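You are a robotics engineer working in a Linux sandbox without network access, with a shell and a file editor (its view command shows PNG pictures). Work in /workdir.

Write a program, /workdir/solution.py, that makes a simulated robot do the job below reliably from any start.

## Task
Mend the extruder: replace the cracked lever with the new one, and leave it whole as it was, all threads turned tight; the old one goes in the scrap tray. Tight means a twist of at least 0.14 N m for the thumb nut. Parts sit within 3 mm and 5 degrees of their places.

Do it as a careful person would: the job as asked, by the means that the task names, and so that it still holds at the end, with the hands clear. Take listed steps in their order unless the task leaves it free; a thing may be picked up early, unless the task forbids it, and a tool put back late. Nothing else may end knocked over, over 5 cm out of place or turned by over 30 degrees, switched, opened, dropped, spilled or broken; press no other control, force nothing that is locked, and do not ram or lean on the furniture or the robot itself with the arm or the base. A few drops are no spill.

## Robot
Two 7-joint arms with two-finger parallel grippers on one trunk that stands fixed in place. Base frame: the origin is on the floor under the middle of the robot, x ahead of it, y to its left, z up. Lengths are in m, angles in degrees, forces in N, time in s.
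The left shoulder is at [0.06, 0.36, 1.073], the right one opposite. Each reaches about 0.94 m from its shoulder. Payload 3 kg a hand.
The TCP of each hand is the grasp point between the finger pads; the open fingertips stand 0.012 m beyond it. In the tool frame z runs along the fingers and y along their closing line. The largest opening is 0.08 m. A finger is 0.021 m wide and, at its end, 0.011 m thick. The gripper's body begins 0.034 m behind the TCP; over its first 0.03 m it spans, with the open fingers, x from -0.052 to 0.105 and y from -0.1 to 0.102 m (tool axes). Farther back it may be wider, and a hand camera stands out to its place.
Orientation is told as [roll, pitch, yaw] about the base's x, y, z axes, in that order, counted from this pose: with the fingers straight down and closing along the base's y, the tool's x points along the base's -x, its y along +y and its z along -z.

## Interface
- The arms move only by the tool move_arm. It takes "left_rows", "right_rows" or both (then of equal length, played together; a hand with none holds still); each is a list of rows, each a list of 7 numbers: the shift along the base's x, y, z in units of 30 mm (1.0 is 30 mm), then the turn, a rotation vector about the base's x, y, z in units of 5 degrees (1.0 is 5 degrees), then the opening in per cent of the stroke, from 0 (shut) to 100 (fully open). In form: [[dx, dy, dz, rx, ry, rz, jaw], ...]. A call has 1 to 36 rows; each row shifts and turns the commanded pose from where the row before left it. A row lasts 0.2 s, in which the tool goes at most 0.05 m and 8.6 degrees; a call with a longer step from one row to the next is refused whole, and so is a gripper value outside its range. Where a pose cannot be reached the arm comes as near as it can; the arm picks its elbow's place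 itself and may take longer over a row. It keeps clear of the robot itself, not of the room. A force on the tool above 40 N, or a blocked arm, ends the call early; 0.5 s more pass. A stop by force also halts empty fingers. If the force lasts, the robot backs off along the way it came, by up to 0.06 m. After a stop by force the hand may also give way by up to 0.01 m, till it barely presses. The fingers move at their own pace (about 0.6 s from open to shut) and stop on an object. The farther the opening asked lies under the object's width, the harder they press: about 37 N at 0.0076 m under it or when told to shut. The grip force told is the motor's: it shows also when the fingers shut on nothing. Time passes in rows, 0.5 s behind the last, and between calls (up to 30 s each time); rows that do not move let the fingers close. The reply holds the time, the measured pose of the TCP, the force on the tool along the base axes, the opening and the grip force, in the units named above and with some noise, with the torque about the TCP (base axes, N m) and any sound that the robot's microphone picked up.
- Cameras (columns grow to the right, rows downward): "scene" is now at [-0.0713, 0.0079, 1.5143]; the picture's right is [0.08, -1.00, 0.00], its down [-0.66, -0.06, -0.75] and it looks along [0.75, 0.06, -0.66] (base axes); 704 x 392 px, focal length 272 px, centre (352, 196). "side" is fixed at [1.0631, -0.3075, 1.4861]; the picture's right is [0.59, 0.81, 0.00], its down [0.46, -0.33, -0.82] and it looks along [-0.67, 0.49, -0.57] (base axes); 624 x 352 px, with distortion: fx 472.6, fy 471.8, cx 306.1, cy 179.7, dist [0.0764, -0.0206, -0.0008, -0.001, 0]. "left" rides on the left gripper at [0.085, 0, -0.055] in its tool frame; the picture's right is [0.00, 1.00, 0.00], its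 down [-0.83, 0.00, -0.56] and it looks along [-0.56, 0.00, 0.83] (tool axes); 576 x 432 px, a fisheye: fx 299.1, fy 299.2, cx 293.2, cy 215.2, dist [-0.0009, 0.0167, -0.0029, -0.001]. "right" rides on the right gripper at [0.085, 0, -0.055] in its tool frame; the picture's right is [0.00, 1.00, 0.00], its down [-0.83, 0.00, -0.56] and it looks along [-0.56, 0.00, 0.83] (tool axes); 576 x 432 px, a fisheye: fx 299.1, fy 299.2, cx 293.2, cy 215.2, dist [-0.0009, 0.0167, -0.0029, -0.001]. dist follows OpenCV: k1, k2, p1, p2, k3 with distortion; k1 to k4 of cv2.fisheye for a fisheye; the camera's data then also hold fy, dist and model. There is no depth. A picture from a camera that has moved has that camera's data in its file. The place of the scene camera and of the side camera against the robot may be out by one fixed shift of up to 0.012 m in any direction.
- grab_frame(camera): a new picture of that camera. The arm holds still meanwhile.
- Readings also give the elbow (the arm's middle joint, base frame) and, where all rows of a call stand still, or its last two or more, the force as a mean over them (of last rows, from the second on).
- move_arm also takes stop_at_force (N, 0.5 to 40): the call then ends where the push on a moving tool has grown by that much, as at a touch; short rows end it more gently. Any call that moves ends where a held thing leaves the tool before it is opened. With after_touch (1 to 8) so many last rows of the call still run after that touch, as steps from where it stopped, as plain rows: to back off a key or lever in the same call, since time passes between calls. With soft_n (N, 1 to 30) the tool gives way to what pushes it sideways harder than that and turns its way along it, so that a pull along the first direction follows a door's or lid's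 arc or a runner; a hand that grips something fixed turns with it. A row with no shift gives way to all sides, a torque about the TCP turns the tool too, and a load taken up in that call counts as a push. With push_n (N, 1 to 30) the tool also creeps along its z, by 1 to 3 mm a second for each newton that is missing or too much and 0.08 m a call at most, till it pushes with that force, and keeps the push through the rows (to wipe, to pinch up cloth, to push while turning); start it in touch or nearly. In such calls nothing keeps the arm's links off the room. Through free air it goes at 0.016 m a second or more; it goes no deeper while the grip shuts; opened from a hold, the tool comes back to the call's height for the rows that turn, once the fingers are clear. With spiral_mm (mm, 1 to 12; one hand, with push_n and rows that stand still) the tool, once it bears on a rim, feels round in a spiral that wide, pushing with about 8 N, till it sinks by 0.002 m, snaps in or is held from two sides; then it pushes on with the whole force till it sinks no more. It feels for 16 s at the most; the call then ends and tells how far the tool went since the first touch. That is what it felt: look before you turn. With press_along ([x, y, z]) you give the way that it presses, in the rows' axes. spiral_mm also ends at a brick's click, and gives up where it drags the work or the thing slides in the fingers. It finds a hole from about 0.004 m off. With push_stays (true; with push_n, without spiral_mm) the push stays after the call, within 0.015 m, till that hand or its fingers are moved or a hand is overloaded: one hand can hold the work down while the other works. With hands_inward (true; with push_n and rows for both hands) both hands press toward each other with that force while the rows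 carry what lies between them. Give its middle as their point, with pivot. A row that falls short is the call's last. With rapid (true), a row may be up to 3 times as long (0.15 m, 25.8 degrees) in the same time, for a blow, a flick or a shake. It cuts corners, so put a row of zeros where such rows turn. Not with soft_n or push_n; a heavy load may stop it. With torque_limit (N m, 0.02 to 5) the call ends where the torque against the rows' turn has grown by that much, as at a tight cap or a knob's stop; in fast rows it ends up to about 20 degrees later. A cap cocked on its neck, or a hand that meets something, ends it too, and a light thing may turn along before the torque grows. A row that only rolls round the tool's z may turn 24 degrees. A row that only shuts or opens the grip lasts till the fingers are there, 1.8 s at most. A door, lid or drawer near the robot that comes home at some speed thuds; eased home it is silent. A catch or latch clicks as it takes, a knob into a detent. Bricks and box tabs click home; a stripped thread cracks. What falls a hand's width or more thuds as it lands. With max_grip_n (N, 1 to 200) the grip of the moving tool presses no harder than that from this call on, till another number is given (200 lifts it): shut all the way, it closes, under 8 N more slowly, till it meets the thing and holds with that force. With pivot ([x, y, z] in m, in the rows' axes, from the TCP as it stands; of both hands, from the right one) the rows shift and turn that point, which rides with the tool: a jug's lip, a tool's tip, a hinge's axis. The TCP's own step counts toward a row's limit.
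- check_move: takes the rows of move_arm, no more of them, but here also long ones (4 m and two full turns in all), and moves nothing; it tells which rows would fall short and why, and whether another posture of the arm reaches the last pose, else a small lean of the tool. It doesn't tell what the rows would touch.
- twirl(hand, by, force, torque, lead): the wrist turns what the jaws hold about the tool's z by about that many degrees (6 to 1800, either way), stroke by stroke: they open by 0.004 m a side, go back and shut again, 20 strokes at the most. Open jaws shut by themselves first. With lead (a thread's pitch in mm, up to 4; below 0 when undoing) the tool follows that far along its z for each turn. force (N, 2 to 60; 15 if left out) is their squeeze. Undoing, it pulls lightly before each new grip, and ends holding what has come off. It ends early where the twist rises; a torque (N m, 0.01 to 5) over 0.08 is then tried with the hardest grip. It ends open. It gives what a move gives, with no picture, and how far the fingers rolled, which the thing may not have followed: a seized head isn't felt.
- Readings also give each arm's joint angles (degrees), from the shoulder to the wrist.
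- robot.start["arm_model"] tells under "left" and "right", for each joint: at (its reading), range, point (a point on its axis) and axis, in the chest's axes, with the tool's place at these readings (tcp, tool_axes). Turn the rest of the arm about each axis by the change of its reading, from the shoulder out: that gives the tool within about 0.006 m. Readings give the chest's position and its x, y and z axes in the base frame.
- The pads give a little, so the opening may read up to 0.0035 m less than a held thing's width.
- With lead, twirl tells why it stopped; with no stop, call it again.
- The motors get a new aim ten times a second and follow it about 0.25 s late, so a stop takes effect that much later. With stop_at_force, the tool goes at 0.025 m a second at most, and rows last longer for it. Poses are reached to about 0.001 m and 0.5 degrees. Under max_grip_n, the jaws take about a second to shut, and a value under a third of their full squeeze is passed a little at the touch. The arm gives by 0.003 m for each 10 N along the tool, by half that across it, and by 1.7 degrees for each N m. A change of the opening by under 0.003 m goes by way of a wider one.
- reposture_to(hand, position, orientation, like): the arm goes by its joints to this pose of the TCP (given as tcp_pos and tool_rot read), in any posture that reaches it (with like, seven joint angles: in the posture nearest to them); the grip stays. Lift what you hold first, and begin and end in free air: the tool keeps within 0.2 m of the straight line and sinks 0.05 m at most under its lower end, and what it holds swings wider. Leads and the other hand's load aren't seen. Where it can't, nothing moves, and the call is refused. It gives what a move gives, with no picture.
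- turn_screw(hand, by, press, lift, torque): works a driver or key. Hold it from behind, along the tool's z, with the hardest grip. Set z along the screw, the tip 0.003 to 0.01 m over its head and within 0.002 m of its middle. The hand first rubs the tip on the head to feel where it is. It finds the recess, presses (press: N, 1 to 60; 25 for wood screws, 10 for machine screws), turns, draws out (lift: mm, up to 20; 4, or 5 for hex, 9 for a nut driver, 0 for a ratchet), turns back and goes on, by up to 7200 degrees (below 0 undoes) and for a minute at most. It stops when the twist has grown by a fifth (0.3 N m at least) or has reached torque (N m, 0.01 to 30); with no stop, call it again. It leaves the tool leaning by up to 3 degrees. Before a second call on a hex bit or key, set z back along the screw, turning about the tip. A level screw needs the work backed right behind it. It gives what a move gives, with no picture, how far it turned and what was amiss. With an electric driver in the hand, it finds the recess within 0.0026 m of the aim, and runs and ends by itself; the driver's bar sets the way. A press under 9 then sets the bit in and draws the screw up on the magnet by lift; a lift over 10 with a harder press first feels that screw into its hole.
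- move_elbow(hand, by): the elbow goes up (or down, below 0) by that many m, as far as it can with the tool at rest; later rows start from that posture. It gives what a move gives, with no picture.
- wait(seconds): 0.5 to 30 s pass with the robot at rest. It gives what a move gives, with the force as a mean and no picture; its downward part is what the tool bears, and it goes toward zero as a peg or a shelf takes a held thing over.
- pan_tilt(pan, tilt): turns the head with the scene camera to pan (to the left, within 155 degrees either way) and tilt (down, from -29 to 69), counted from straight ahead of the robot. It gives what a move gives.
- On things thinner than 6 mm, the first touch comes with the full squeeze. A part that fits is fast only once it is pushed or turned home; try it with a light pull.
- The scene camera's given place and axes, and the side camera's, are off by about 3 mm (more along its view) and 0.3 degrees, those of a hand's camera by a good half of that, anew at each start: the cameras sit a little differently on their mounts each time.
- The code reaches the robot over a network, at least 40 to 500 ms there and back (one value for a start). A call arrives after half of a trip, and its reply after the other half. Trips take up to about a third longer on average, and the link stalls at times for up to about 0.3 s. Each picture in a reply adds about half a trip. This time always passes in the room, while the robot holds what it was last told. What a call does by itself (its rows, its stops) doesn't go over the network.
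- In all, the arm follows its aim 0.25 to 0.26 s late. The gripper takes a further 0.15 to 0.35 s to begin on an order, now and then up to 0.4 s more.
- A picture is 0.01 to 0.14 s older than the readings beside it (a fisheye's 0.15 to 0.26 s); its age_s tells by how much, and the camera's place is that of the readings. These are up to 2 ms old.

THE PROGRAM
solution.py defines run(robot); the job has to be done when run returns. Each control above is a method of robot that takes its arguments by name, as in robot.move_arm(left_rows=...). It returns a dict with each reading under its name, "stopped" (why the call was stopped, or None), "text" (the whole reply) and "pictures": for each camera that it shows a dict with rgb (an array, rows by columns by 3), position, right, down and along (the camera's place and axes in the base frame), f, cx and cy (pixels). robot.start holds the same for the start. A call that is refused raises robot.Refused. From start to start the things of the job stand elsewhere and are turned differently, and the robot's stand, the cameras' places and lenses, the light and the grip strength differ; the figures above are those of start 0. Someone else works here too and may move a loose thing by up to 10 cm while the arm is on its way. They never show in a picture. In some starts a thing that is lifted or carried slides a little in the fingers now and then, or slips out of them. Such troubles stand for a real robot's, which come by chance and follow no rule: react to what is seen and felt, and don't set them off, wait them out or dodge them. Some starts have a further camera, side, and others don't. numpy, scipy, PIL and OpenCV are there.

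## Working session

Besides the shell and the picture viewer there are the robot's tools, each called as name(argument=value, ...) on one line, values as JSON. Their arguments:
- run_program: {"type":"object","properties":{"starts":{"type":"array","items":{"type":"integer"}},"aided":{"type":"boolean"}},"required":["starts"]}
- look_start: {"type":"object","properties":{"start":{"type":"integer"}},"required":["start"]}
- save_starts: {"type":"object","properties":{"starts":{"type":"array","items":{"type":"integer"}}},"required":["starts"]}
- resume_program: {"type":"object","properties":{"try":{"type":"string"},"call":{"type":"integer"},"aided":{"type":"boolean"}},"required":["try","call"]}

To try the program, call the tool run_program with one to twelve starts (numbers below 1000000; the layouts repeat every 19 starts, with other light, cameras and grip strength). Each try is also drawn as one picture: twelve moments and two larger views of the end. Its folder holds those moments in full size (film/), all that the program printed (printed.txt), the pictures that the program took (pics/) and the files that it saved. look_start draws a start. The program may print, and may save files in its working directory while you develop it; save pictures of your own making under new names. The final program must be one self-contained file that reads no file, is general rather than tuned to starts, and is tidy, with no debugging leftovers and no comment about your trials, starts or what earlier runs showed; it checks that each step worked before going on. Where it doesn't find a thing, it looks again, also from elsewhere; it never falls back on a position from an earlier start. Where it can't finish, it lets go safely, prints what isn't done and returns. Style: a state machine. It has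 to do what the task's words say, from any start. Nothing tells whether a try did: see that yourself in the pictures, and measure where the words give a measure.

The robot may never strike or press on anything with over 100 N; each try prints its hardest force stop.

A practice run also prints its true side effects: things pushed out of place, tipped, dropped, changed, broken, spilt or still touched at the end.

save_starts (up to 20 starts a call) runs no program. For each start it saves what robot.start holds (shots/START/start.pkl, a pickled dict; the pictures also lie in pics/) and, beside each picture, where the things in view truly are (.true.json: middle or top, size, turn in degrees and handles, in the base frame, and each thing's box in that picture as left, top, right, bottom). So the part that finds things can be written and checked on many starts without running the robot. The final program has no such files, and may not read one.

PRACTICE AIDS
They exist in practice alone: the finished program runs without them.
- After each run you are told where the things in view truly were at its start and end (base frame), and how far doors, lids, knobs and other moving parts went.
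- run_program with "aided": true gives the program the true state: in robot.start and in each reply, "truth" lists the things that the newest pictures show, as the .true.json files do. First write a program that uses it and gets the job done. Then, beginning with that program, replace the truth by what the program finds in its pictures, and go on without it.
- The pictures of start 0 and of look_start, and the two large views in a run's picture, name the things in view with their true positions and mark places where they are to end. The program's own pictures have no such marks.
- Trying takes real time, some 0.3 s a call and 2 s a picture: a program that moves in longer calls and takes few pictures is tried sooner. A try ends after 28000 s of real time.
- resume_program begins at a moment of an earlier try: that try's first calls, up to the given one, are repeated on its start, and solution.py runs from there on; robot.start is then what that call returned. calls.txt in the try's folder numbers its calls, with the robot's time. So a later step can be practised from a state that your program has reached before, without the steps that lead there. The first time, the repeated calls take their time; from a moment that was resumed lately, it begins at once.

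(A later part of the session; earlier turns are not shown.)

```bash
cd /workdir && ls && wc -l src/*.py dev/*.py && cat src/00_head.py src/10_geometry.py src/20_shapes.py
```

```text
dev
pics
runs
shots
solution.py
src
start0
v
     8 src/00_head.py
    85 src/10_geometry.py
   139 src/20_shapes.py
   333 src/30_vision.py
   159 src/40_arm.py
   244 src/50_bench.py
   381 src/60_worker.py
   244 src/70_job.py
    66 dev/base.py
    56 dev/base2.py
    20 dev/chroma.py
    17 dev/col.py
    11 dev/e1.py
    22 dev/e2.py
    29 dev/e3.py
    31 dev/e4.py
    47 dev/e5.py
    60 dev/e6.py
    35 dev/geo.py
    70 dev/hooks.py
    16 dev/lay.py
    53 dev/lib.py
    37 dev/t1.py
     8 dev/t2.py
    26 dev/t3.py
     9 dev/t4.py
    14 dev/t5.py
     5 dev/t6.py
    10 dev/t7.py
    29 dev/t8.py
    15 dev/view.py
  2279 total
"""Mends the extruder: the cracked lever goes in the scrap tray and the new one takes its place.

The things are found by fitting their shapes to the hand cameras' pictures. A
state machine undoes the thumb nuts, lifts the cover, swaps the levers, refits
the cover and tightens the nuts. Each step is checked by sight or by feel; one
that did not work is taken up again from what is then seen.
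"""

import collections
import enum
import functools
import heapq
import itertools
import math

import cv2
import numpy as np
from scipy.spatial.transform import Rotation

MM = 0.001
UP = np.array([0.0, 0.0, 1.0])
FINGERS_DOWN = np.diag([-1.0, 1.0, -1.0, 1.0])


# ---------------------------------------------------------------------------
# Poses (4 x 4 matrices; lengths in m, angles in degrees)
# ---------------------------------------------------------------------------

def pose(shift=(0, 0, 0), turn=(0, 0, 0)):
    """The pose with this place and this rotation vector."""
    result = np.eye(4)
    result[:3, :3] = cv2.Rodrigues(np.radians(np.array(turn, float)))[0]
    result[:3, 3] = shift
    return result


def flat(x, y, z, yaw=0.0):
    return pose((x, y, z), (0, 0, yaw))


def inverse(frame):
    result = np.eye(4)
    result[:3, :3] = frame[:3, :3].T
    result[:3, 3] = -frame[:3, :3].T @ frame[:3, 3]
    return result


def apply(frame, points):
    return np.asarray(points, float) @ frame[:3, :3].T + frame[:3, 3]


def raised(frame, height):
    return flat(0, 0, height) @ frame


def unit(vectors):
    return vectors / np.maximum(np.linalg.norm(vectors, axis=-1, keepdims=True), 1e-12)


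def wrap(angle):
    return (angle + 180) % 360 - 180


def yaw_of(frame):
    return math.degrees(math.atan2(frame[1, 0], frame[0, 0]))


def lean_of(frame):
    return math.degrees(math.acos(np.clip(frame[2, 2], -1, 1)))


def turn_between(start, end):
    """The rotation vector, in base axes, that turns one pose into the other."""
    return Rotation.from_matrix(end[:3, :3] @ start[:3, :3].T).as_rotvec(degrees=True)


def apart(first, second):
    """The level distance between two poses."""
    return float(np.linalg.norm(first[:2, 3] - second[:2, 3]))


def angle_between(start, end):
    return float(np.linalg.norm(turn_between(start, end)))


def about(point, turn):
    """The motion that turns things about a point."""
    return flat(*point) @ pose(turn=turn) @ flat(*-np.asarray(point))


def ramp(value, low, high):
    return np.clip((value - low) / (high - low), 0, 1)


# ---------------------------------------------------------------------------
# Shapes: every thing is a few upright convex prisms (measures in mm)
# ---------------------------------------------------------------------------

def disc(x, y, radius, corners=24):
    angle = np.arange(corners) * 2 * np.pi / corners
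    return np.stack([x + radius * np.cos(angle), y + radius * np.sin(angle)], 1)


def box(x0, x1, y0, y1, radius=0.0):
    """Points whose hull is a rectangle with rounded corners."""
    return np.vstack([disc(x, y, radius, 16) for x in (x0 + radius, x1 - radius) for y in (y0 + radius, y1 - radius)])


class Prism:
    """One convex piece. Only pieces with a colour are fitted to pictures."""

    def __init__(self, outline, z0, z1, colour=None, holes=()):
        outline = np.array(outline, float)
        outline = outline[cv2.convexHull(outline.astype(np.float32), returnPoints=False)[:, 0]]
        self.outline, self.z0, self.z1 = outline * MM, z0 * MM, z1 * MM
        self.corners = np.array([(x, y, z) for x, y in self.outline for z in (self.z0, self.z1)])
        self.colour, self.holes = colour, np.array(holes, float).reshape(-1, 3) * MM
        self.sides = np.roll(self.outline, -1, 0) - self.outline
        walls = unit(np.c_[self.sides[:, 1], -self.sides[:, 0], np.zeros(len(outline))])
        self.normals = np.vstack([walls, UP, -UP])
        self.offsets = np.r_[(walls[:, :2] * self.outline).sum(1), self.z1, -self.z0]
        self.edges = self._sample_edges(walls)

    def _sample_edges(self, walls):
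        """Points on the edges, each with the normals of its two faces."""
        samples = []
        count = max(1, round((self.z1 - self.z0) / (2 * MM)))
        heights = self.z0 + (np.arange(count) + 0.5) / count * (self.z1 - self.z0)
        for index, (corner, side) in enumerate(zip(self.outline, self.sides)):
            count = max(1, round(np.linalg.norm(side) / (2 * MM)))
            for share in (np.arange(count) + 0.5) / count:
                x, y = corner + share * side
                samples.append(((x, y, self.z1), UP, walls[index]))
                samples.append(((x, y, self.z0), -UP, walls[index]))
            samples += [((*corner, z), walls[index - 1], walls[index]) for z in heights]
        return np.array(samples).transpose(1, 0, 2)

    def shifted(self, x, y, z):
        return Prism(self.outline / MM + (x, y), self.z0 / MM + z, self.z1 / MM + z,
                     self.colour, self.holes / MM + (x, y, 0))

    def rims(self, z):
        """Points round the holes at this height, with the ways into the holes."""
        ring = np.c_[disc(0, 0, 1, 16), np.zeros(16)]
        points = [(x, y, z) + radius * ring for x, y, radius in self.holes]
        return np.reshape(points, (-1, 3)), np.tile(-ring, (len(self.holes), 1))

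    def entry(self, eye, rays):
        """How far each ray goes before it enters the piece."""
        slope = rays @ self.normals.T
        slope[slope == 0] = 1e-12
        length = (self.offsets - self.normals @ eye) / slope
        near = np.where(slope < 0, length, 0).max(1)
        far = np.where(slope > 0, length, np.inf).min(1)
        return np.where(near < far, near, np.inf)

    def distance(self, points):
        """A lower bound of each point's distance, below zero inside."""
        return (points @ self.normals.T - self.offsets).max(1)


def corners_of(shape):
    return np.vstack([piece.corners for piece in shape])


def middle_of(shape):
    corners = corners_of(shape)
    return (corners.min(0) + corners.max(0)) / 2


def lying(shape, roll):
    """The place of a shape that rests on a level plane, rolled about its x, over the origin."""
    turned = pose(turn=(roll, 0, 0))
    corners = apply(turned, corners_of(shape))
    x, y, _ = apply(turned, middle_of(shape))
    return flat(-x, -y, -corners[:, 2].min()) @ turned


# The extruder's origin lies on the bench, under the middle of the cover.
STUDS = ((-30, -16), (30, -16))
PIVOT = (-21, 15)
NUT_SEATS = [(*stud, 73) for stud in STUDS]
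COVER_SEAT = (0, 0, 67)
LEVER_SEAT = (*PIVOT, 54)

FRAME = [
    Prism(box(-55, 55, -45, 45, 5), 0, 6),
    Prism(box(-30, 30, -26, 26), 6, 48),
    Prism(box(-40, 40, -28, 28, 6), 48.3, 54, "green"),
    Prism(box(-37, -10, -2.5, 5.5), 54, 64, "green"),
    Prism(box(-45, -37, -2.5, 5.5), 55, 63),
    Prism(disc(0, -4, 6), 54, 66),
    Prism(box(17, 26, -8, 8), 54, 65),
    Prism(disc(21.5, 23.5, 2, 8), 54, 66),
    Prism(disc(*PIVOT, 2.5, 8), 54, 66),
    *[Prism(disc(*stud, 5.8), 54, 67, "green") for stud in STUDS],
    *[Prism(disc(*stud, 2.3, 8), 67, 78) for stud in STUDS],
]
COVER = [
    Prism(box(-40, 40, -28, 28, 6), 0, 6, "green", [(0, -4, 7), *[(*stud, 3) for stud in STUDS]]),
    Prism(box(-17.8, 17.8, 8.2, 19.8), 6, 16.8, "green"),
]
NUT = [Prism(disc(0, 0, 10.0, 10), 0, 12, "grey", [(0, 0, 2.45)])]
TRAY = [Prism(box(-59.6, 59.6, -37.2, 37.2, 9), 4, 21.5, "red")]
TRAY_HALF = np.array([60, 37.5]) * MM
TRAY_WALLS = [Prism(box(*side), 0, 22) for side in (
    (-60, -56, -37, 37), (56, 60, -37, 37), (-60, 60, -37.5, -33.5), (-60, 60, 33.5, 37.5))]


def lever_shape(colour):
    """Hub with its bore, bar and idler bearing; the origin is on the bore's axis."""
    return [Prism(disc(0, 0, 7.3), 0, 12, colour, [(0, 0, 3.1)]),
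            Prism([*disc(78, 0, 5.45), (4, 5.45), (4, -5.45)], 0, 12, colour),
            Prism(disc(21, -5.3, 6.3), 3, 9, "grey")]


OLD_LEVER, NEW_LEVER = lever_shape("yellow"), lever_shape("orange")
EXTRUDER = FRAME + [piece.shifted(*seat) for shape, seat in (
    (COVER, COVER_SEAT), (OLD_LEVER, LEVER_SEAT), (NUT, NUT_SEATS[0]), (NUT, NUT_SEATS[1])) for piece in shape]

# The hand's pieces stand along the tool's x, with outlines in its y and z.
HAND_AXES = np.array([[0, 0, 1, 0], [1, 0, 0, 0], [0, 1, 0, 0], [0, 0, 0, 1]], float)
HAND_BODY = [Prism(box(-103, 103, -120, -34), -33, 33),
             Prism(box(-26, 26, -120, -34), -53, 106),
             Prism(box(-60, 60, -300, -100), -60, 60)]


@functools.lru_cache(maxsize=None)
def finger_shape(gap_mm):
    profile = np.array([(0, 12), (0, -9), (8, -34), (27, -34), (27, -22), (13.5, 12)]) + (gap_mm / 2, 0)
    return [Prism(profile * (side, 1), -10.5, 10.5) for side in (1, -1)]
```

```bash
cd /workdir && cat src/30_vision.py src/40_arm.py
```

```text
# ---------------------------------------------------------------------------
# Pictures
# ---------------------------------------------------------------------------

class Picture:
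    """One picture with its camera and the share of each colour at each pixel."""

    def __init__(self, data, arm=None):
        self.data, self.arm = data, arm
        self.rgb = data["rgb"].astype(np.float32)
        self.told = np.eye(4)
        self.told[:3] = np.c_[data["right"], data["down"], data["along"], data["position"]]
        self.told[:3, :3] = Rotation.from_matrix(self.told[:3, :3]).as_matrix()
        self.valid = np.ones(self.rgb.shape[:2], np.float32)
        if arm:
            self.tool, self.fingers = arm.tool, finger_shape(round(arm.gap / MM))
            self.valid = self._clear_of_hand()
        self.share = self._colours()

    @property
    def camera(self):
        return self.told @ self.arm.mount if self.arm else self.told

    def _clear_of_hand(self):
        rows, columns = np.indices(self.rgb.shape[:2])
        across, down = columns - self.data["cx"], rows - self.data["cy"]
        in_lens = np.hypot(across, down) < 305
        above_body = rows < 410 - 0.00075 * across ** 2
        return (in_lens & above_body).astype(np.float32)

    def _colours(self):
        """Colours are told against that of the wooden bench."""
        level = np.log(cv2.GaussianBlur(self.rgb, (0, 0), 0.7) + 8)
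        red, blue = level[..., 0] - level[..., 1], level[..., 2] - level[..., 1]
        wood = np.array([0.1, -0.27])
        if self.arm:
            wood += np.median(red[422:, 250:330]), np.median(blue[422:, 250:330])
        for width in (0.2, 0.14):
            near = (np.hypot(red - wood[0], blue - wood[1]) < width) & (level[..., 1] > 4.7) & (self.valid > 0)
            if near.mean() > 0.02:
                wood = np.array([np.median(red[near]), np.median(blue[near])])
        red, blue = (red - wood[0]).astype(np.float32), (blue - wood[1]).astype(np.float32)
        self.chroma = red, blue
        return {
            "green": ramp(-red, 0.2, 0.36) * ramp(-blue, -0.12, 0.02),
            "orange": ramp(red, 0.14, 0.24) * ramp(-blue, 0.03, 0.15) * ramp(-red, -0.75, -0.6),
            "yellow": ramp(-blue, 0.3, 0.48) * ramp(-np.abs(red), -0.24, -0.14),
            "red": ramp(red, 0.3, 0.48) * ramp(blue, -0.1, 0.03),
            "grey": ramp(blue, 0.06, 0.16) * ramp(-np.abs(red + 0.08), -0.2, -0.12),
            "wood": ramp(-np.abs(red - 0.02), -0.18, -0.12) * ramp(-np.abs(blue + 0.06), -0.24, -0.18),
        }

    def pixels(self, rays):
        """Where rays, given in the camera's axes, fall in the picture."""
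        data = self.data
        x, y, z = np.moveaxis(rays, -1, 0)
        k = data.get("dist")
        if data.get("model") == "fisheye":
            radius = np.hypot(x, y) + 1e-12
            angle = np.minimum(np.arctan2(radius, z), 1.4)
            square = angle * angle
            scale = angle * (1 + square * (k[0] + square * (k[1] + square * (k[2] + square * k[3])))) / radius
        else:
            scale = 1 / np.maximum(z, 1e-6)
        return np.stack([data["cx"] + data["f"] * x * scale, data["cy"] + data.get("fy", data["f"]) * y * scale], -1)

    def sample(self, layer, rays):
        """A layer of the picture along a two-dimensional array of rays."""
        spots = np.clip(self.pixels(rays), -9, 9999).astype(np.float32)
        return cv2.remap(layer, spots[..., 0], spots[..., 1], cv2.INTER_LINEAR)

    def first_hits(self, rays, scene):
        """For rays in the camera's axes: the first piece that each meets, or None."""
        if self.arm:
            scene = scene + [(self.fingers, self.tool @ HAND_AXES)]
        pieces, lengths = [None], [np.full(len(rays), 99.0)]
        for shape, place in scene:
            camera = inverse(place) @ self.camera
            local = rays @ camera[:3, :3].T
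            pieces += shape
            lengths += [piece.entry(camera[:3, 3], local) for piece in shape]
        return pieces, np.argmin(lengths, 0)


# ---------------------------------------------------------------------------
# Fitting shapes to the edges in pictures
# ---------------------------------------------------------------------------

PIXEL = 1 / 299.0
EDGE_WEIGHT = 0.5
EDGE_BIAS = 0.15
Edges = collections.namedtuple("Edges", "points planes worth wanted")


def visible_edges(picture, shape, place, scene):
    """Outline and hole points of a shape that the picture should show.

    Yields the piece, whether they are a hole's, the points, their rays and the
    ways across the edge, out of the piece (both in the camera's axes).
    """
    view = inverse(picture.camera) @ place
    eye = inverse(view)[:3, 3]
    groups = []
    for piece in shape:
        if piece.colour:
            points, first, second = piece.edges
            facing = [((eye - points) * face).sum(1) > 0 for face in (first, second)]
            on_end = facing[0] & (first[:, 2] != 0)
            shown = on_end if piece.colour == "grey" and on_end.any() else facing[0] != facing[1]
            outward = np.where(on_end[:, None], second, first + second)
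            groups.append((piece, False, points[shown], np.cross(first, second)[shown], outward[shown]))
            if len(piece.holes) and on_end.any():
                points, inward = piece.rims(points[on_end][0, 2])
                groups.append((piece, True, points, np.cross(UP, inward), inward))
    for piece, is_hole, points, along, outward in groups:
        rays = unit(points - eye)
        across = unit(np.cross(along, rays))
        across *= np.sign((across * outward).sum(1, keepdims=True))
        rays, across = rays @ view[:3, :3].T, across @ view[:3, :3].T
        probes = rays + np.array([-2.5, -0.7, 0.7, 3.5])[:, None, None] * PIXEL * across
        pieces, hits = picture.first_hits(probes.reshape(-1, 3), scene)
        hits = hits.reshape(4, -1)
        alike = np.array([bool(other) and other.colour == piece.colour for other in pieces])[hits]
        own = np.array([other is piece for other in pieces])[hits]
        if is_hole:
            keep = own.all(0)
        elif piece.colour == "grey":
            keep = own[:2].all(0)
        else:
            keep = own[1] & alike[0] & ~alike[2:].any(0)
        if keep.any():
            keep &= picture.sample(picture.valid, probes).min(0) > 0.99
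        if keep.any():
            yield piece, is_hole, points[keep], rays[keep], across[keep]


def measure_edges(picture, shape, place, scene, reach):
    """Looks for each visible edge within `reach` pixels of where it should be.

    Gives the points that were found, for each the normal of the plane of sight
    in which it was seen and its worth, and the worth of all that were looked
    for. Small features are worth nearly as much as long outlines.
    """
    found, planes, worth, wanted = [np.zeros((0, 3))], [np.zeros((0, 3))], [], 0.0
    steps = np.arange(-2 * reach - 6, 2 * reach + 7) / 2
    middle = slice(6, -6)
    for piece, is_hole, points, rays, across in visible_edges(picture, shape, place, scene):
        line = rays[:, None] + steps[:, None] * PIXEL * across[:, None]
        colour = picture.sample(picture.rgb, line)
        slope = np.linalg.norm(np.roll(colour, 1, 1) - np.roll(colour, -1, 1), axis=2)
        share = picture.sample(picture.share[piece.colour], line)
        light = colour.sum(2) + 30

        def inside(values):
            return (values[:, 1:-11] + values[:, 2:-10] + values[:, 3:-9]) / 3

        def outside(values):
            return (values[:, 9:-3] + values[:, 10:-2] + values[:, 11:-1]) / 3

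        likely = inside(share) - outside(share)
        if is_hole or piece.colour == "grey":
            darker = ramp(1 - outside(light) / inside(light), 0.05, 0.3)
            likely = np.maximum(likely, darker * (1 if is_hole else inside(share)))
        peak = (slope[:, middle] >= slope[:, 5:-7]) & (slope[:, middle] > slope[:, 7:-5])
        score = peak * likely * np.sqrt(slope[:, middle]) / (1 + (steps[middle] / (reach + 1)) ** 2)
        best, row = score.argmax(1), np.arange(len(points))
        good = (likely[row, best] > 0.4) & (slope[row, best + 6] > 8) & peak[row, best]
        before, top, after = (slope[row, best + 6 + k] for k in (-1, 0, 1))
        shift = steps[best + 6] + 0.25 * (after - before) / np.maximum(2 * top - before - after, 1e-6)
        found.append(points[good])
        planes.append(unit(across - (shift * PIXEL)[:, None] * rays)[good])
        worth += [1 / (len(points) + 15)] * good.sum()
        wanted += len(points) / (len(points) + 15)
    return Edges(np.vstack(found), np.vstack(planes), np.array(worth), wanted)


def misses(view, edges):
    """By how many pixels the points, seen under this view, miss their edges."""
    return (unit(apply(view, edges.points)) * edges.planes).sum(1) / PIXEL


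def agreement(seen, errors):
    """From 0 to 1: how well the edges that were looked for are where they should be."""
    worth = np.concatenate([edges.worth for edges in seen])
    return float((worth / (1 + (errors / 1.3) ** 4)).sum() / max(sum(edges.wanted for edges in seen), 0.8))


def settle_values(residuals, values, softness):
    """Robust least squares; the values are scaled so that each has a prior of 0 +- 1."""
    for _ in range(5):
        base = residuals(values)
        slopes = np.array([(residuals(values + 1e-4 * step) - base) / 1e-4 for step in np.eye(len(values))])
        weighted = slopes * (EDGE_WEIGHT / (1 + (base / softness) ** 2))
        values = values - np.linalg.solve(weighted @ slopes.T + np.eye(len(values)), weighted @ base + values)
    return values


def fit(pictures, shape, guess, scene, spread, axes=None, reaches=(8, 4, 2, 2)):
    """Moves a shape onto its edges in the pictures.

    `spread` tells how far off the guess may be: three shifts in mm and three
    turns in degrees, along and about `axes`. Gives the place and the share of
    its edges that were found there.
    """
    if axes is None:
        axes = flat(*apply(guess, middle_of(shape)))
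    scale = np.array(spread, float) * ([MM] * 3 + [1] * 3)
    local, cameras = inverse(axes) @ guess, [inverse(picture.camera) for picture in pictures]

    def place_for(values):
        return axes @ pose(*(values[:6] * scale).reshape(2, 3)) @ local

    def residuals(values):
        place = place_for(values)
        errors = [misses(camera @ place, edges) for camera, edges in zip(cameras, seen)]
        return np.concatenate(errors) + values[6] * EDGE_BIAS

    values = np.zeros(7)
    for reach in reaches:
        place = place_for(values)
        seen = [measure_edges(picture, shape, place, scene + [(shape, place)], reach) for picture in pictures]
        values = settle_values(residuals, values, max(0.5, reach / 4))
    return place_for(values), agreement(seen, residuals(values))


def calibrate(arm, pictures, shape, guess, spread):
    """Finds how the arm's camera sits on its mount from several views of a level shape.

    `spread` is that of the shape's guessed place, in mm. Gives its place and
    the share of its edges that were found there.
    """
    def mount_and_place(values):
        mount = pose(values[:3] * 2 * MM, values[3:6] * 0.3)
        return mount, guess @ flat(*values[6:9] * spread * MM, values[9] * spread * 0.6)

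    def residuals(values):
        mount, place = mount_and_place(values)
        errors = [misses(inverse(picture.told @ mount) @ place, edges) for picture, edges in zip(pictures, seen)]
        return np.concatenate(errors) + values[10] * EDGE_BIAS

    values = np.zeros(11)
    arm.mount, place = mount_and_place(values)
    for reach in (12, 8, 4, 2, 2):
        seen = [measure_edges(picture, shape, place, [(shape, place)], reach) for picture in pictures]
        values = settle_values(residuals, values, max(0.5, reach / 4))
        arm.mount, place = mount_and_place(values)
    return place, agreement(seen, residuals(values))


# ---------------------------------------------------------------------------
# Finding things that lie anywhere
# ---------------------------------------------------------------------------

class Sheet:
    """A level square of cells onto which pictures and shapes are thrown."""

    def __init__(self, middle, half, cell):
        self.cell, self.count = cell, 2 * round(half / cell) + 1
        self.corner = np.array(middle, float) - np.array([1, 1, 0]) * (self.count // 2) * cell

    def point(self, column, row):
        return self.corner + np.stack([column, row, np.zeros_like(row)], -1) * self.cell

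    def cells(self, points):
        return (np.asarray(points)[..., :2] - self.corner[:2]) / self.cell

    def throw(self, picture, layer):
        rows, columns = np.indices((self.count, self.count))
        return picture.sample(layer * picture.valid, apply(inverse(picture.camera), self.point(columns, rows)))

    def sketch(self, eye, scene, colour=None):
        """Where the things show this colour (or show at all) when seen from the eye."""
        canvas = np.zeros((self.count, self.count), np.uint8)
        pieces = [(apply(place, piece.corners), piece) for shape, place in scene for piece in shape]
        for corners, piece in sorted(pieces, key=lambda entry: entry[0][:, 2].max()):
            stretch = (eye[2] - self.corner[2]) / np.maximum(eye[2] - corners[:, 2:], 0.005)
            outline = np.round(self.cells(eye + (corners - eye) * stretch) * 8).astype(np.int32)
            cv2.fillConvexPoly(canvas, cv2.convexHull(outline), int(colour in (None, piece.colour)), shift=3)
        return canvas.astype(np.float32)

    def hidden(self, picture, scene):
        """The cells that known things or the fingers hide in this picture."""
        if picture.arm:
            scene = scene + [(picture.fingers, picture.tool @ HAND_AXES)]
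        return cv2.dilate(self.sketch(picture.camera[:3, 3], scene), np.ones((3, 3)))


def patches(picture, colour, sheet, area, scene, factor):
    """The middles of the patches of a colour whose area is within a factor of this one, the likeliest first."""
    seen = sheet.throw(picture, picture.share[colour]) * (1 - sheet.hidden(picture, scene))
    mask = cv2.morphologyEx((seen > 0.5).astype(np.uint8), cv2.MORPH_OPEN, np.ones((3, 3)))
    mask = cv2.morphologyEx(mask, cv2.MORPH_CLOSE, np.ones((3, 3)))
    _, _, stats, middles = cv2.connectedComponentsWithStats(mask)
    misfit = np.abs(np.log(stats[1:, cv2.CC_STAT_AREA] * sheet.cell ** 2 / area))
    return [sheet.point(*middles[1 + index]) for index in np.argsort(misfit) if misfit[index] < math.log(factor)]


def likely_places(picture, colour, shape, posture, patch, floor, yaws, scene, count):
    """The places on the floor near a patch at which a shape in this posture best matches the colour."""
    radius = np.abs(apply(posture, corners_of([piece for piece in shape if piece.colour]))[:, :2]).max()
    inner, outer = (Sheet(patch, radius * share + 0.012, 0.001) for share in (1.4, 2.1))
    shown = outer.throw(picture, np.ones_like(picture.valid)) * (1 - outer.hidden(picture, scene))
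    evidence = (2 * outer.throw(picture, picture.share[colour]) - 1) * shown
    found = []
    for yaw in yaws:
        place = flat(patch[0], patch[1], floor, yaw)
        drawn = inner.sketch(picture.camera[:3, 3], [(shape, place @ posture)], colour)
        scores = cv2.matchTemplate(evidence, drawn - 0.5 * (cv2.dilate(drawn, np.ones((7, 7))) - drawn), cv2.TM_CCORR)
        _, score, _, cell = cv2.minMaxLoc(scores)
        shift = (np.array(cell) - (outer.count - inner.count) / 2) * outer.cell
        found.append((score, flat(*shift, 0) @ place))
    best = []
    for _, place in sorted(found, key=lambda entry: -entry[0]):
        if len(best) < count and all(abs(wrap(yaw_of(place) - yaw_of(other))) > 15 for other in best):
            best.append(place)
    return [place @ posture for place in best]


def extruder_in(picture):
    """The likeliest place of the closed extruder in a picture and its quality, on a bench of unknown height."""
    found = [(None, 0.0)]
    eye = picture.camera[:3, 3]
    for depth in np.geomspace(0.17, 0.5, 10):
        sheet = Sheet(eye - depth * UP, 1.8 * depth, 0.003)
        for patch in patches(picture, "green", sheet, 4700e-6, [], 1.3)[:2]:
            for guess in likely_places(picture, "green", EXTRUDER, np.eye(4), patch, patch[2] - 0.07,
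                                       range(0, 360, 10), [], 1):
                for half_turn in (0, 180):
                    found.append(fit([picture], EXTRUDER, guess @ flat(0, 0, 0, half_turn), [],
                                     (20, 20, 20, 0, 0, 8), reaches=(4, 3, 2)))
    return max(found, key=lambda entry: entry[1])



# ---------------------------------------------------------------------------
# Arms
# ---------------------------------------------------------------------------

STROKE = 0.08
ROW_SHIFT, ROW_TURN, MOST_ROWS = 0.03, 5.0, 36
STEEPEST_TURN, STEEPEST_ROLL = 8.2, 23.5
WRIST_MIDDLE, WRIST_SPAN = -57.0, 147.0
WRIST_BEHIND, WRIST_ASIDE, WRIST_REACH = 0.207, 0.088, 0.705


class Setback(Exception):
    """A step did not work out."""


def lean_and_yaw(tool):
    """Splits a tool's orientation into a yaw with the fingers down and the lean that follows it."""
    axis = np.cross(-UP, tool[:3, 2])
    lean = unit(axis) * math.degrees(math.atan2(np.linalg.norm(axis), -tool[2, 2]))
    return lean, yaw_of(pose(turn=-lean) @ tool @ FINGERS_DOWN)


class Arm:
    """One arm with its gripper and its camera."""

    def __init__(self, robot, side):
        self.robot, self.side, self.reply = robot, side, robot.start
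        self.sense = 1 if side == "left" else -1
        model = robot.start["arm_model"][side]
        self.shoulder = np.dot(model["point"][1], robot.start["chest axes"]) + robot.start["chest position"]
        self.wrist_range = model["range"][6]
        self.opening = STROKE
        self.mount, self.calibrated = np.eye(4), False

    def reading(self, name):
        return np.array(self.reply[f"{self.side}_{name}"], float)

    @property
    def tool(self):
        turn = Rotation.from_euler("xyz", self.reading("tool_rot"), degrees=True).as_rotvec(degrees=True)
        return pose(self.reading("tcp_pos"), turn) @ FINGERS_DOWN

    @property
    def gap(self):
        return float(self.reading("finger_gap"))

    @property
    def wrist(self):
        return float(self.reading("joint angles")[6])

    def posture(self, tools):
        """For tool poses: the last joint's angle with the elbow up, and how far the arm is stretched."""
        along, ahead = tools[..., :3, 2], -tools[..., :3, 0]
        flange = tools[..., :3, 3] - WRIST_BEHIND * along - self.shoulder
        forearm = unit(flange * (1, 1, 0)) - 0.3 * UP
        radial = unit(forearm - (forearm * along).sum(-1, keepdims=True) * along)
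        angle = np.degrees(np.arctan2((np.cross(ahead, radial) * along).sum(-1), (radial * ahead).sum(-1)))
        wrist = WRIST_MIDDLE + wrap(self.sense * angle - WRIST_MIDDLE)
        return wrist, np.linalg.norm(flange - WRIST_ASIDE * radial, axis=-1)

    def strain(self, tools):
        """How awkward tool poses are for this arm; infinite where it can't take them."""
        wrist, reach = self.posture(tools)
        wound = np.abs(wrist - WRIST_MIDDLE)
        cost = 0.5 * ramp(reach, 0.55, WRIST_REACH) + 2 * ramp(reach, 0.68, WRIST_REACH)
        cost = cost + 0.2 * wound / WRIST_SPAN + 2 * ramp(wound, WRIST_SPAN - 25, WRIST_SPAN)
        return np.where((reach < WRIST_REACH) & (wound < WRIST_SPAN) & (tools[..., 2, 2] < -0.6), cost, np.inf)

    def room(self, way):
        """How far the wrist can turn anticlockwise (way 1) or clockwise (way -1), seen from above."""
        low, high = self.wrist_range
        return high - 16 - self.wrist if way * self.sense > 0 else self.wrist - low - 20

    def play(self, poses, **options):
        """Moves by the steps from each pose to the next. True if something stopped the arm."""
        jaw = 100 * self.opening / STROKE
        rows = [np.r_[(end - start)[:3, 3] / ROW_SHIFT, turn_between(start, end) / ROW_TURN, jaw].tolist()
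                for start, end in zip(poses, poses[1:])]
        for first in range(0, len(rows), MOST_ROWS):
            self.reply = self.robot.move_arm(**{f"{self.side}_rows": rows[first:first + MOST_ROWS]}, **options)
            if self.reply["stopped"]:
                return True
        return False

    def path_to(self, target, step):
        """A straight path that turns the way for which the wrist has room."""
        start = self.tool
        (lean, yaw), (end_lean, end_yaw) = lean_and_yaw(start), lean_and_yaw(target)
        wrist, end_wrist = self.posture(start)[0], self.posture(target)[0]
        swing = wrap(end_yaw - yaw)
        if abs(wrap(end_wrist - wrist)) > 20:
            unwinding = self.sense * (end_wrist - self.wrist)
            swing = unwinding + wrap(swing - unwinding)
        shift = (target - start)[:3, 3]
        turn = abs(swing) + np.linalg.norm(end_lean - lean)
        count = max(1, math.ceil(np.linalg.norm(shift) / step), math.ceil(turn / STEEPEST_TURN))
        return [pose(start[:3, 3] + share * shift, lean + share * (end_lean - lean))
                @ flat(0, 0, 0, yaw + share * swing) @ FINGERS_DOWN for share in np.linspace(0, 1, count + 1)]

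    def go(self, target, step=0.04, **options):
        """Goes to a pose through free air."""
        for _ in range(2):
            if self.play(self.path_to(target, step), **options):
                raise Setback(self.reply["stopped"])
            if np.linalg.norm((self.tool - target)[:3, 3]) < 5 * MM and angle_between(self.tool, target) < 2:
                return
        raise Setback(f"the {self.side} arm did not arrive")

    def shift(self, vector, step=0.01, rest=0, **options):
        """Shifts the tool and stands still for `rest` rows. True if something stopped it."""
        count = max(1, math.ceil(np.linalg.norm(vector) / step))
        shares = np.r_[np.linspace(0, 1, count + 1), np.ones(rest)]
        return self.play([flat(*share * np.asarray(vector)) for share in shares], **options)

    def roll(self, angle, step=STEEPEST_ROLL, axis=None, rest=0, **options):
        """Turns about the upright through the TCP or another point. True if something stopped it."""
        start = self.tool
        axis = start[:3, 3] if axis is None else axis
        shares = np.r_[np.linspace(0, 1, max(1, math.ceil(abs(angle) / step)) + 1), np.ones(rest)]
        return self.play([about(axis, share * angle * UP) @ start for share in shares], **options)

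    def align(self, point, over, within):
        """Brings a point that rides with the tool right over a point of the room."""
        for _ in range(4):
            error = (over - apply(self.tool, point)) * (1, 1, 0)
            if np.linalg.norm(error) < within:
                return
            self.shift(error, rest=1)

    def set_fingers(self, opening, squeeze=200):
        self.opening = opening
        self.shift(np.zeros(3), max_grip_n=squeeze)

    def pull(self, height):
        """Rises a little and tells how hard something holds the tool back."""
        self.shift(height * UP, rest=3)
        return -float(self.reading("mean force")[2])

    def twist(self, count):
        """The mean torque against a clockwise turn."""
        readings = [self.reading("torque")[2]]
        for _ in range(count - 1):
            self.reply = self.robot.wait(seconds=0.5)
            readings.append(self.reading("torque")[2])
        return float(np.mean(readings))

    def look(self):
        self.reply = self.robot.wait(seconds=0.5)
        return Picture(self.robot.grab_frame(camera=self.side)["pictures"][self.side], self)

    def raise_elbow(self):
        """Frees the wrist's range again if the elbow has sunk to the side."""
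        if abs(wrap(self.wrist - self.posture(self.tool)[0])) > 28:
            self.reply = self.robot.move_elbow(hand=self.side, by=0.1)

    def park(self):
        self.go(flat(*self.shoulder + (0.33, 0.04 * self.sense, 0.18)) @ FINGERS_DOWN)
```

```bash
cd /workdir && cat src/50_bench.py
```

```text
# ---------------------------------------------------------------------------
# What is known of the bench
# ---------------------------------------------------------------------------

# A handle is a place to grip, in the part's axes and in mm: its middle, the closing
# line, the width along it, and how far below the middle the fingertips may go.
Handle = collections.namedtuple("Handle", "point across width depth cost")
X, Y = np.eye(3)[:2]

NUT_HANDLES = [Handle((0, 0, 6), (math.sin(turn), math.cos(turn), 0), 19.5, 4, 0) for turn in np.arange(5) * np.pi / 5]
COVER_HANDLES = [Handle((0, 14, 11.4), Y, 11.6, 3.4, 0), Handle((0, 14, 11.4), X, 35.6, 3.4, 4)]
LEVER_HANDLES = [Handle((along, 0, 6), across, width, 5, cost)
                 for along, cost in ((72.5, 0), (78, 0.6), (60, 0.3), (49, 0.3), (39, 0.3))
                 for across, width in ((Y, 10.9), (UP, 12))]
LEVER_HANDLES += [Handle((21, -3.1, 6), Y, 17, 5, 2), Handle((0, 0, 6), Y, 14.6, 5, 3)]


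class Part:
    """A loose thing: it rests somewhere, sits in its seat or is in a hand."""

    def __init__(self, name, shape, colour, area, handles=(), rolls=(0,), period=360, key=(0, 0, 0), entry=0):
        self.name, self.shape, self.colour, self.area = name, shape, colour, area * MM ** 2
        self.handles, self.rolls, self.period = handles, rolls, period
        self.key, self.entry = np.array(key) * MM, entry * MM
        self.middle = middle_of(shape)
        self.radius = np.linalg.norm((corners_of(shape) - self.middle)[:, :2], axis=1).max()
        self.rest = self.seat = self.arm = self.held = self.width = None
        self.lost, self.turned, self.tight = True, 0.0, False

    @property
    def place(self):
        return self.arm.tool @ self.held if self.arm else self.rest

    @property
    def centre(self):
        return apply(self.place, self.middle)

    def lies_at(self, place, seat=None):
        self.rest, self.seat, self.arm, self.lost = place, seat, None, False


class Bench:
    """The extruder, the loose things and the bare wood between them."""

    def __init__(self, extruder):
        self.nuts = [Part("thumb nut", NUT, "grey", 340, NUT_HANDLES, period=36, entry=5.5) for _ in STUDS]
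        self.cover = Part("cover", COVER, "green", 4900, COVER_HANDLES, key=(0, STUDS[0][1], 0), entry=11.5)
        self.old_lever, self.new_lever = (
            Part(name, shape, shape[0].colour, 1200, LEVER_HANDLES, rolls=(0, 180, -90), entry=13)
            for name, shape in (("cracked lever", OLD_LEVER), ("new lever", NEW_LEVER)))
        self.tray = Part("scrap tray", TRAY, "red", 10000, period=180)
        self.parts = [*self.nuts, self.cover, self.old_lever, self.new_lever, self.tray]
        for part, seat in zip(self.parts, (*NUT_SEATS, COVER_SEAT, LEVER_SEAT)):
            part.seat = seat
        self.put_extruder(extruder)
        self.map = Sheet(extruder[:3, 3], 0.3, 0.004)
        self.seen, self.bare = np.zeros((2, self.map.count, self.map.count))

    def put_extruder(self, place):
        self.extruder, self.level = place, place[2, 3]
        for part in self.parts:
            if part.seat:
                part.lies_at(self.seat_place(part.seat), part.seat)

    def seat_place(self, seat):
        return self.extruder @ flat(*np.array(seat) * MM)

    def in_seat(self, seat):
        return next((part for part in self.parts if part.seat == seat), None)

    def scene(self, *without):
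        return [(FRAME, self.extruder)] + [(TRAY_WALLS if part is self.tray else part.shape, part.place)
                                           for part in self.parts if not part.lost and part not in without]

    def solid_points(self, *without):
        """Points on the edges of all that a hand could run into."""
        return np.vstack([apply(place, piece.edges[0]) for shape, place in self.scene(*without) for piece in shape])

    def floor_at(self, point):
        in_tray = not self.tray.lost and (np.abs(apply(inverse(self.tray.place), point)[:2]) < TRAY_HALF).all()
        return self.level + TRAY[0].z0 * in_tray

    def candidates(self, part, picture):
        """The places at which a picture may show a part, with their qualities."""
        scene, found = self.scene(part), []
        sheet = Sheet((*picture.camera[:2, 3], self.level + 1.5 * part.middle[2]), 0.4, 0.002)
        yaws = np.linspace(0, part.period, max(4, part.period // 10), endpoint=False)
        for patch, roll in itertools.product(patches(picture, part.colour, sheet, part.area, scene, 3)[:5], part.rolls):
            floor = self.level if part is self.tray else self.floor_at(patch)
            for guess in likely_places(picture, part.colour, part.shape, lying(part.shape, roll), patch, floor, yaws, scene, 2):
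                found.append(fit([picture], part.shape, guess, scene, (5, 5, 0.3, 0, 0, 8), reaches=(5, 3, 2)))
        return sorted(found, key=lambda entry: -entry[1])

    def note_wood(self, picture):
        rows, columns = np.indices(self.seen.shape)
        steep = unit(picture.camera[:3, 3] - self.map.point(columns, rows))[..., 2] > 0.5
        shown = steep * (1 - self.map.hidden(picture, self.scene()))
        self.seen += shown * self.map.throw(picture, np.ones_like(picture.valid))
        self.bare += shown * self.map.throw(picture, picture.share["wood"])

    def rule_out(self, point):
        cv2.circle(self.bare, np.round(self.map.cells(point)).astype(int).tolist(), 6, 0, -1)

    def free_places(self, part, arms):
        """Places on bare wood where these arms may set a part down upright, with their costs."""
        taken = cv2.blur((self.bare < 0.7 * np.maximum(self.seen, 0.5)).astype(np.float32), (3, 3)) > 0.45
        taken[[0, -1]] = taken[:, [0, -1]] = True
        for shape, place in self.scene(part):
            outline = self.map.cells(apply(place, corners_of(shape)))
            taken |= cv2.fillConvexPoly(np.zeros_like(self.seen), cv2.convexHull(outline.round().astype(np.int32)), 1) > 0
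        room = cv2.distanceTransform((~taken).astype(np.uint8), cv2.DIST_L2, 5) * self.map.cell - part.radius
        rows, columns = np.indices(room.shape)[:, ::4, ::4].reshape(2, -1)
        spots, room = self.map.point(columns, rows), room[rows, columns]
        away = np.linalg.norm((spots - self.extruder[:3, 3])[:, :2], axis=1)
        stretch = np.min([np.linalg.norm((spots - arm.shoulder)[:, :2], axis=1) for arm in arms], 0)
        costs = 10 * away + 4 * ramp(-room, -0.045, -0.008) + 5 * ramp(stretch, 0.7, 0.86)
        best = [index for index in np.argsort(costs) if room[index] > 0.008 and away[index] > 0.1]
        posture = lying(part.shape, 0)
        return [(costs[index], flat(*spots[index, :2], self.level, yaw) @ posture)
                for index in best[:40] for yaw in range(0, 360, 30)]

    def places_in_tray(self):
        """Places for the cracked lever on the tray's floor, with their costs."""
        lever = self.old_lever
        roll = min(lever.rolls, key=lambda roll: -(lever.place[2, :3] @ pose(turn=(roll, 0, 0))[2, :3]))
        posture = lying(lever.shape[1:2], roll)
        posture[:3, 3] += 3.7 * MM * posture[:3, 0]
        return [(abs(turn) / 15, self.tray.place @ flat(0, aside * MM, TRAY[0].z0, turn) @ half_turn @ posture)
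                for half_turn in (np.eye(4), flat(0, 0, 0, 180))
                for turn, aside in ((0, 0), (-12, 7), (-12, -7), (12, 7), (12, -7), (-24, 10), (-24, -10), (24, 10), (24, -10))]

    def in_tray(self, part):
        if part.arm or part.lost or self.tray.lost:
            return False
        corners = apply(inverse(self.tray.place) @ part.place, corners_of(part.shape))
        return bool((np.abs(corners[:, :2]) < TRAY_HALF).all())


# ---------------------------------------------------------------------------
# Choosing an arm, a grip and a place
# ---------------------------------------------------------------------------

HOVER, TRAVEL_HEIGHT = 0.028, 0.125
FINGERTIP = np.array([(x, y, 12) for x in (-10.5, 10.5) for y in (-1, 1)]) * MM

RELEASE = 6 * MM

# `tool` is the tool's pose in the part's axes as it closes, `held` the part's in the tool's once it has.
Grip = collections.namedtuple("Grip", "cost tool held width opening")
Move = collections.namedtuple("Move", "arm grip place")


def grips_of(part, up):
    """All the ways to take a part in whose axes this way is up."""
    grips, up = [], unit(np.array(up))
    for handle, side in itertools.product(part.handles, (1, -1)):
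        across, point = side * np.array(handle.across), np.array(handle.point) * MM
        if abs(across @ up) > 0.4:
            continue
        along = unit(across * (across @ up) - up)
        square = np.eye(4)
        square[:3] = np.c_[np.cross(across, along), across, along, point]
        for pitch, skew in itertools.product((0, 15, -15, 30, -30, 42), (0, 10, -10)):
            pitched = square @ pose(turn=(0, pitch, 0))
            closing = about(point, skew * square[:3, 0]) @ pitched
            opening = handle.width + 11 + abs(skew) / 3
            rise = up @ closing[:3, :3]
            lowest = (FINGERTIP * (1, opening / 2 + 13.5, 1) @ rise).min()
            backed = flat(0, 0, (lowest + handle.depth * MM) / -rise[2])
            camera_at_tail = part.handles is LEVER_HANDLES and square[0, 0] > 0
            cost = handle.cost + 0.8 * (abs(pitch) / 15) ** 1.5 + abs(skew) / 3 + 0.5 * camera_at_tail
            grips.append(Grip(cost, closing @ backed, inverse(pitched @ backed), handle.width * MM, opening * MM))
    return grips


class Planner:
    """Plans the moves of one part on the bench as it is now."""

    def __init__(self, bench, part, arms):
        """`arms` tells what it costs to use each arm."""
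        self.bench, self.part, self.arms = bench, part, arms
        self.solid = bench.solid_points(part)

    def hand_is_clear(self, tool, opening):
        hand = tool @ HAND_AXES
        points = apply(inverse(hand), self.solid)
        for shape, margin, lowest in ((HAND_BODY, 5 * MM, 8 * MM), (finger_shape(round(opening / MM)), 0.5 * MM, -3 * MM)):
            if apply(hand, corners_of(shape))[:, 2].min() < self.bench.level + lowest:
                return False
            if any(piece.distance(points).min() < margin for piece in shape):
                return False
        return True

    def strain(self, arm, tools):
        """The strain at tool poses or above them, at the height of travel."""
        above = tools.copy()
        above[..., 2, 3] = np.maximum(above[..., 2, 3], self.bench.level + TRAVEL_HEIGHT)
        return arm.strain(above)

    def holds(self, start):
        """The arms and grips that could take the part at the start, with their costs; None is where it is now."""
        part = self.part
        if start is None and part.arm:
            return [(0, part.arm, Grip(0, None, part.held, part.width, None))]
        start = part.place if start is None else start
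        grips, holds = grips_of(part, tuple(start[2, :3].round(2))), []
        for arm, cost in self.arms.items() if grips else ():
            strains = self.strain(arm, start @ np.array([grip.tool for grip in grips]))
            holds += [(cost + grip.cost + strain, arm, grip) for grip, strain in zip(grips, strains) if strain < np.inf]
        return sorted(holds, key=lambda hold: hold[0])

    def moves(self, goals, start=None, most_lean=50):
        """The moves to any of the goals with their costs, the cheapest first."""
        places, extras = np.array([place for _, place in goals]), np.array([cost for cost, _ in goals])
        taken_at, waiting, order = self.part.place if start is None else start, [], itertools.count()
        for cost, arm, grip in self.holds(start) + [(np.inf, None, None)] if goals else ():
            while waiting and waiting[0][0] <= cost + extras.min():
                total, _, move = heapq.heappop(waiting)
                if self.hand_is_clear(move.place @ inverse(move.grip.held), move.grip.width + RELEASE):
                    yield total, move
            if arm and (grip.tool is None or self.hand_is_clear(taken_at @ grip.tool, grip.opening)):
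                tools = places @ inverse(grip.held)
                totals = cost + extras + self.strain(arm, tools)
                for index in np.nonzero((totals < np.inf) & (-tools[:, 2, 2] > math.cos(math.radians(most_lean))))[0]:
                    heapq.heappush(waiting, (totals[index], next(order), Move(arm, grip, places[index])))

    def direct(self, goals, start=None, most_lean=50):
        return next(self.moves(goals, start, most_lean), (np.inf, None))

    def stopover(self, goals, most_lean=50):
        """The best move to a free place from which the part can go on to a goal, with the cost of both."""
        best, tried = (np.inf, None), set()
        arms = [self.part.arm] if self.part.arm else self.arms
        for total, move in self.moves(self.bench.free_places(self.part, arms)):
            if total >= best[0] or len(tried) >= (40 if best[1] else 200):
                break
            if move.place.tobytes() not in tried:
                tried.add(move.place.tobytes())
                total += self.direct(goals, move.place, most_lean)[0]
                best = min(best, (total, move), key=lambda entry: entry[0])
        return best
```

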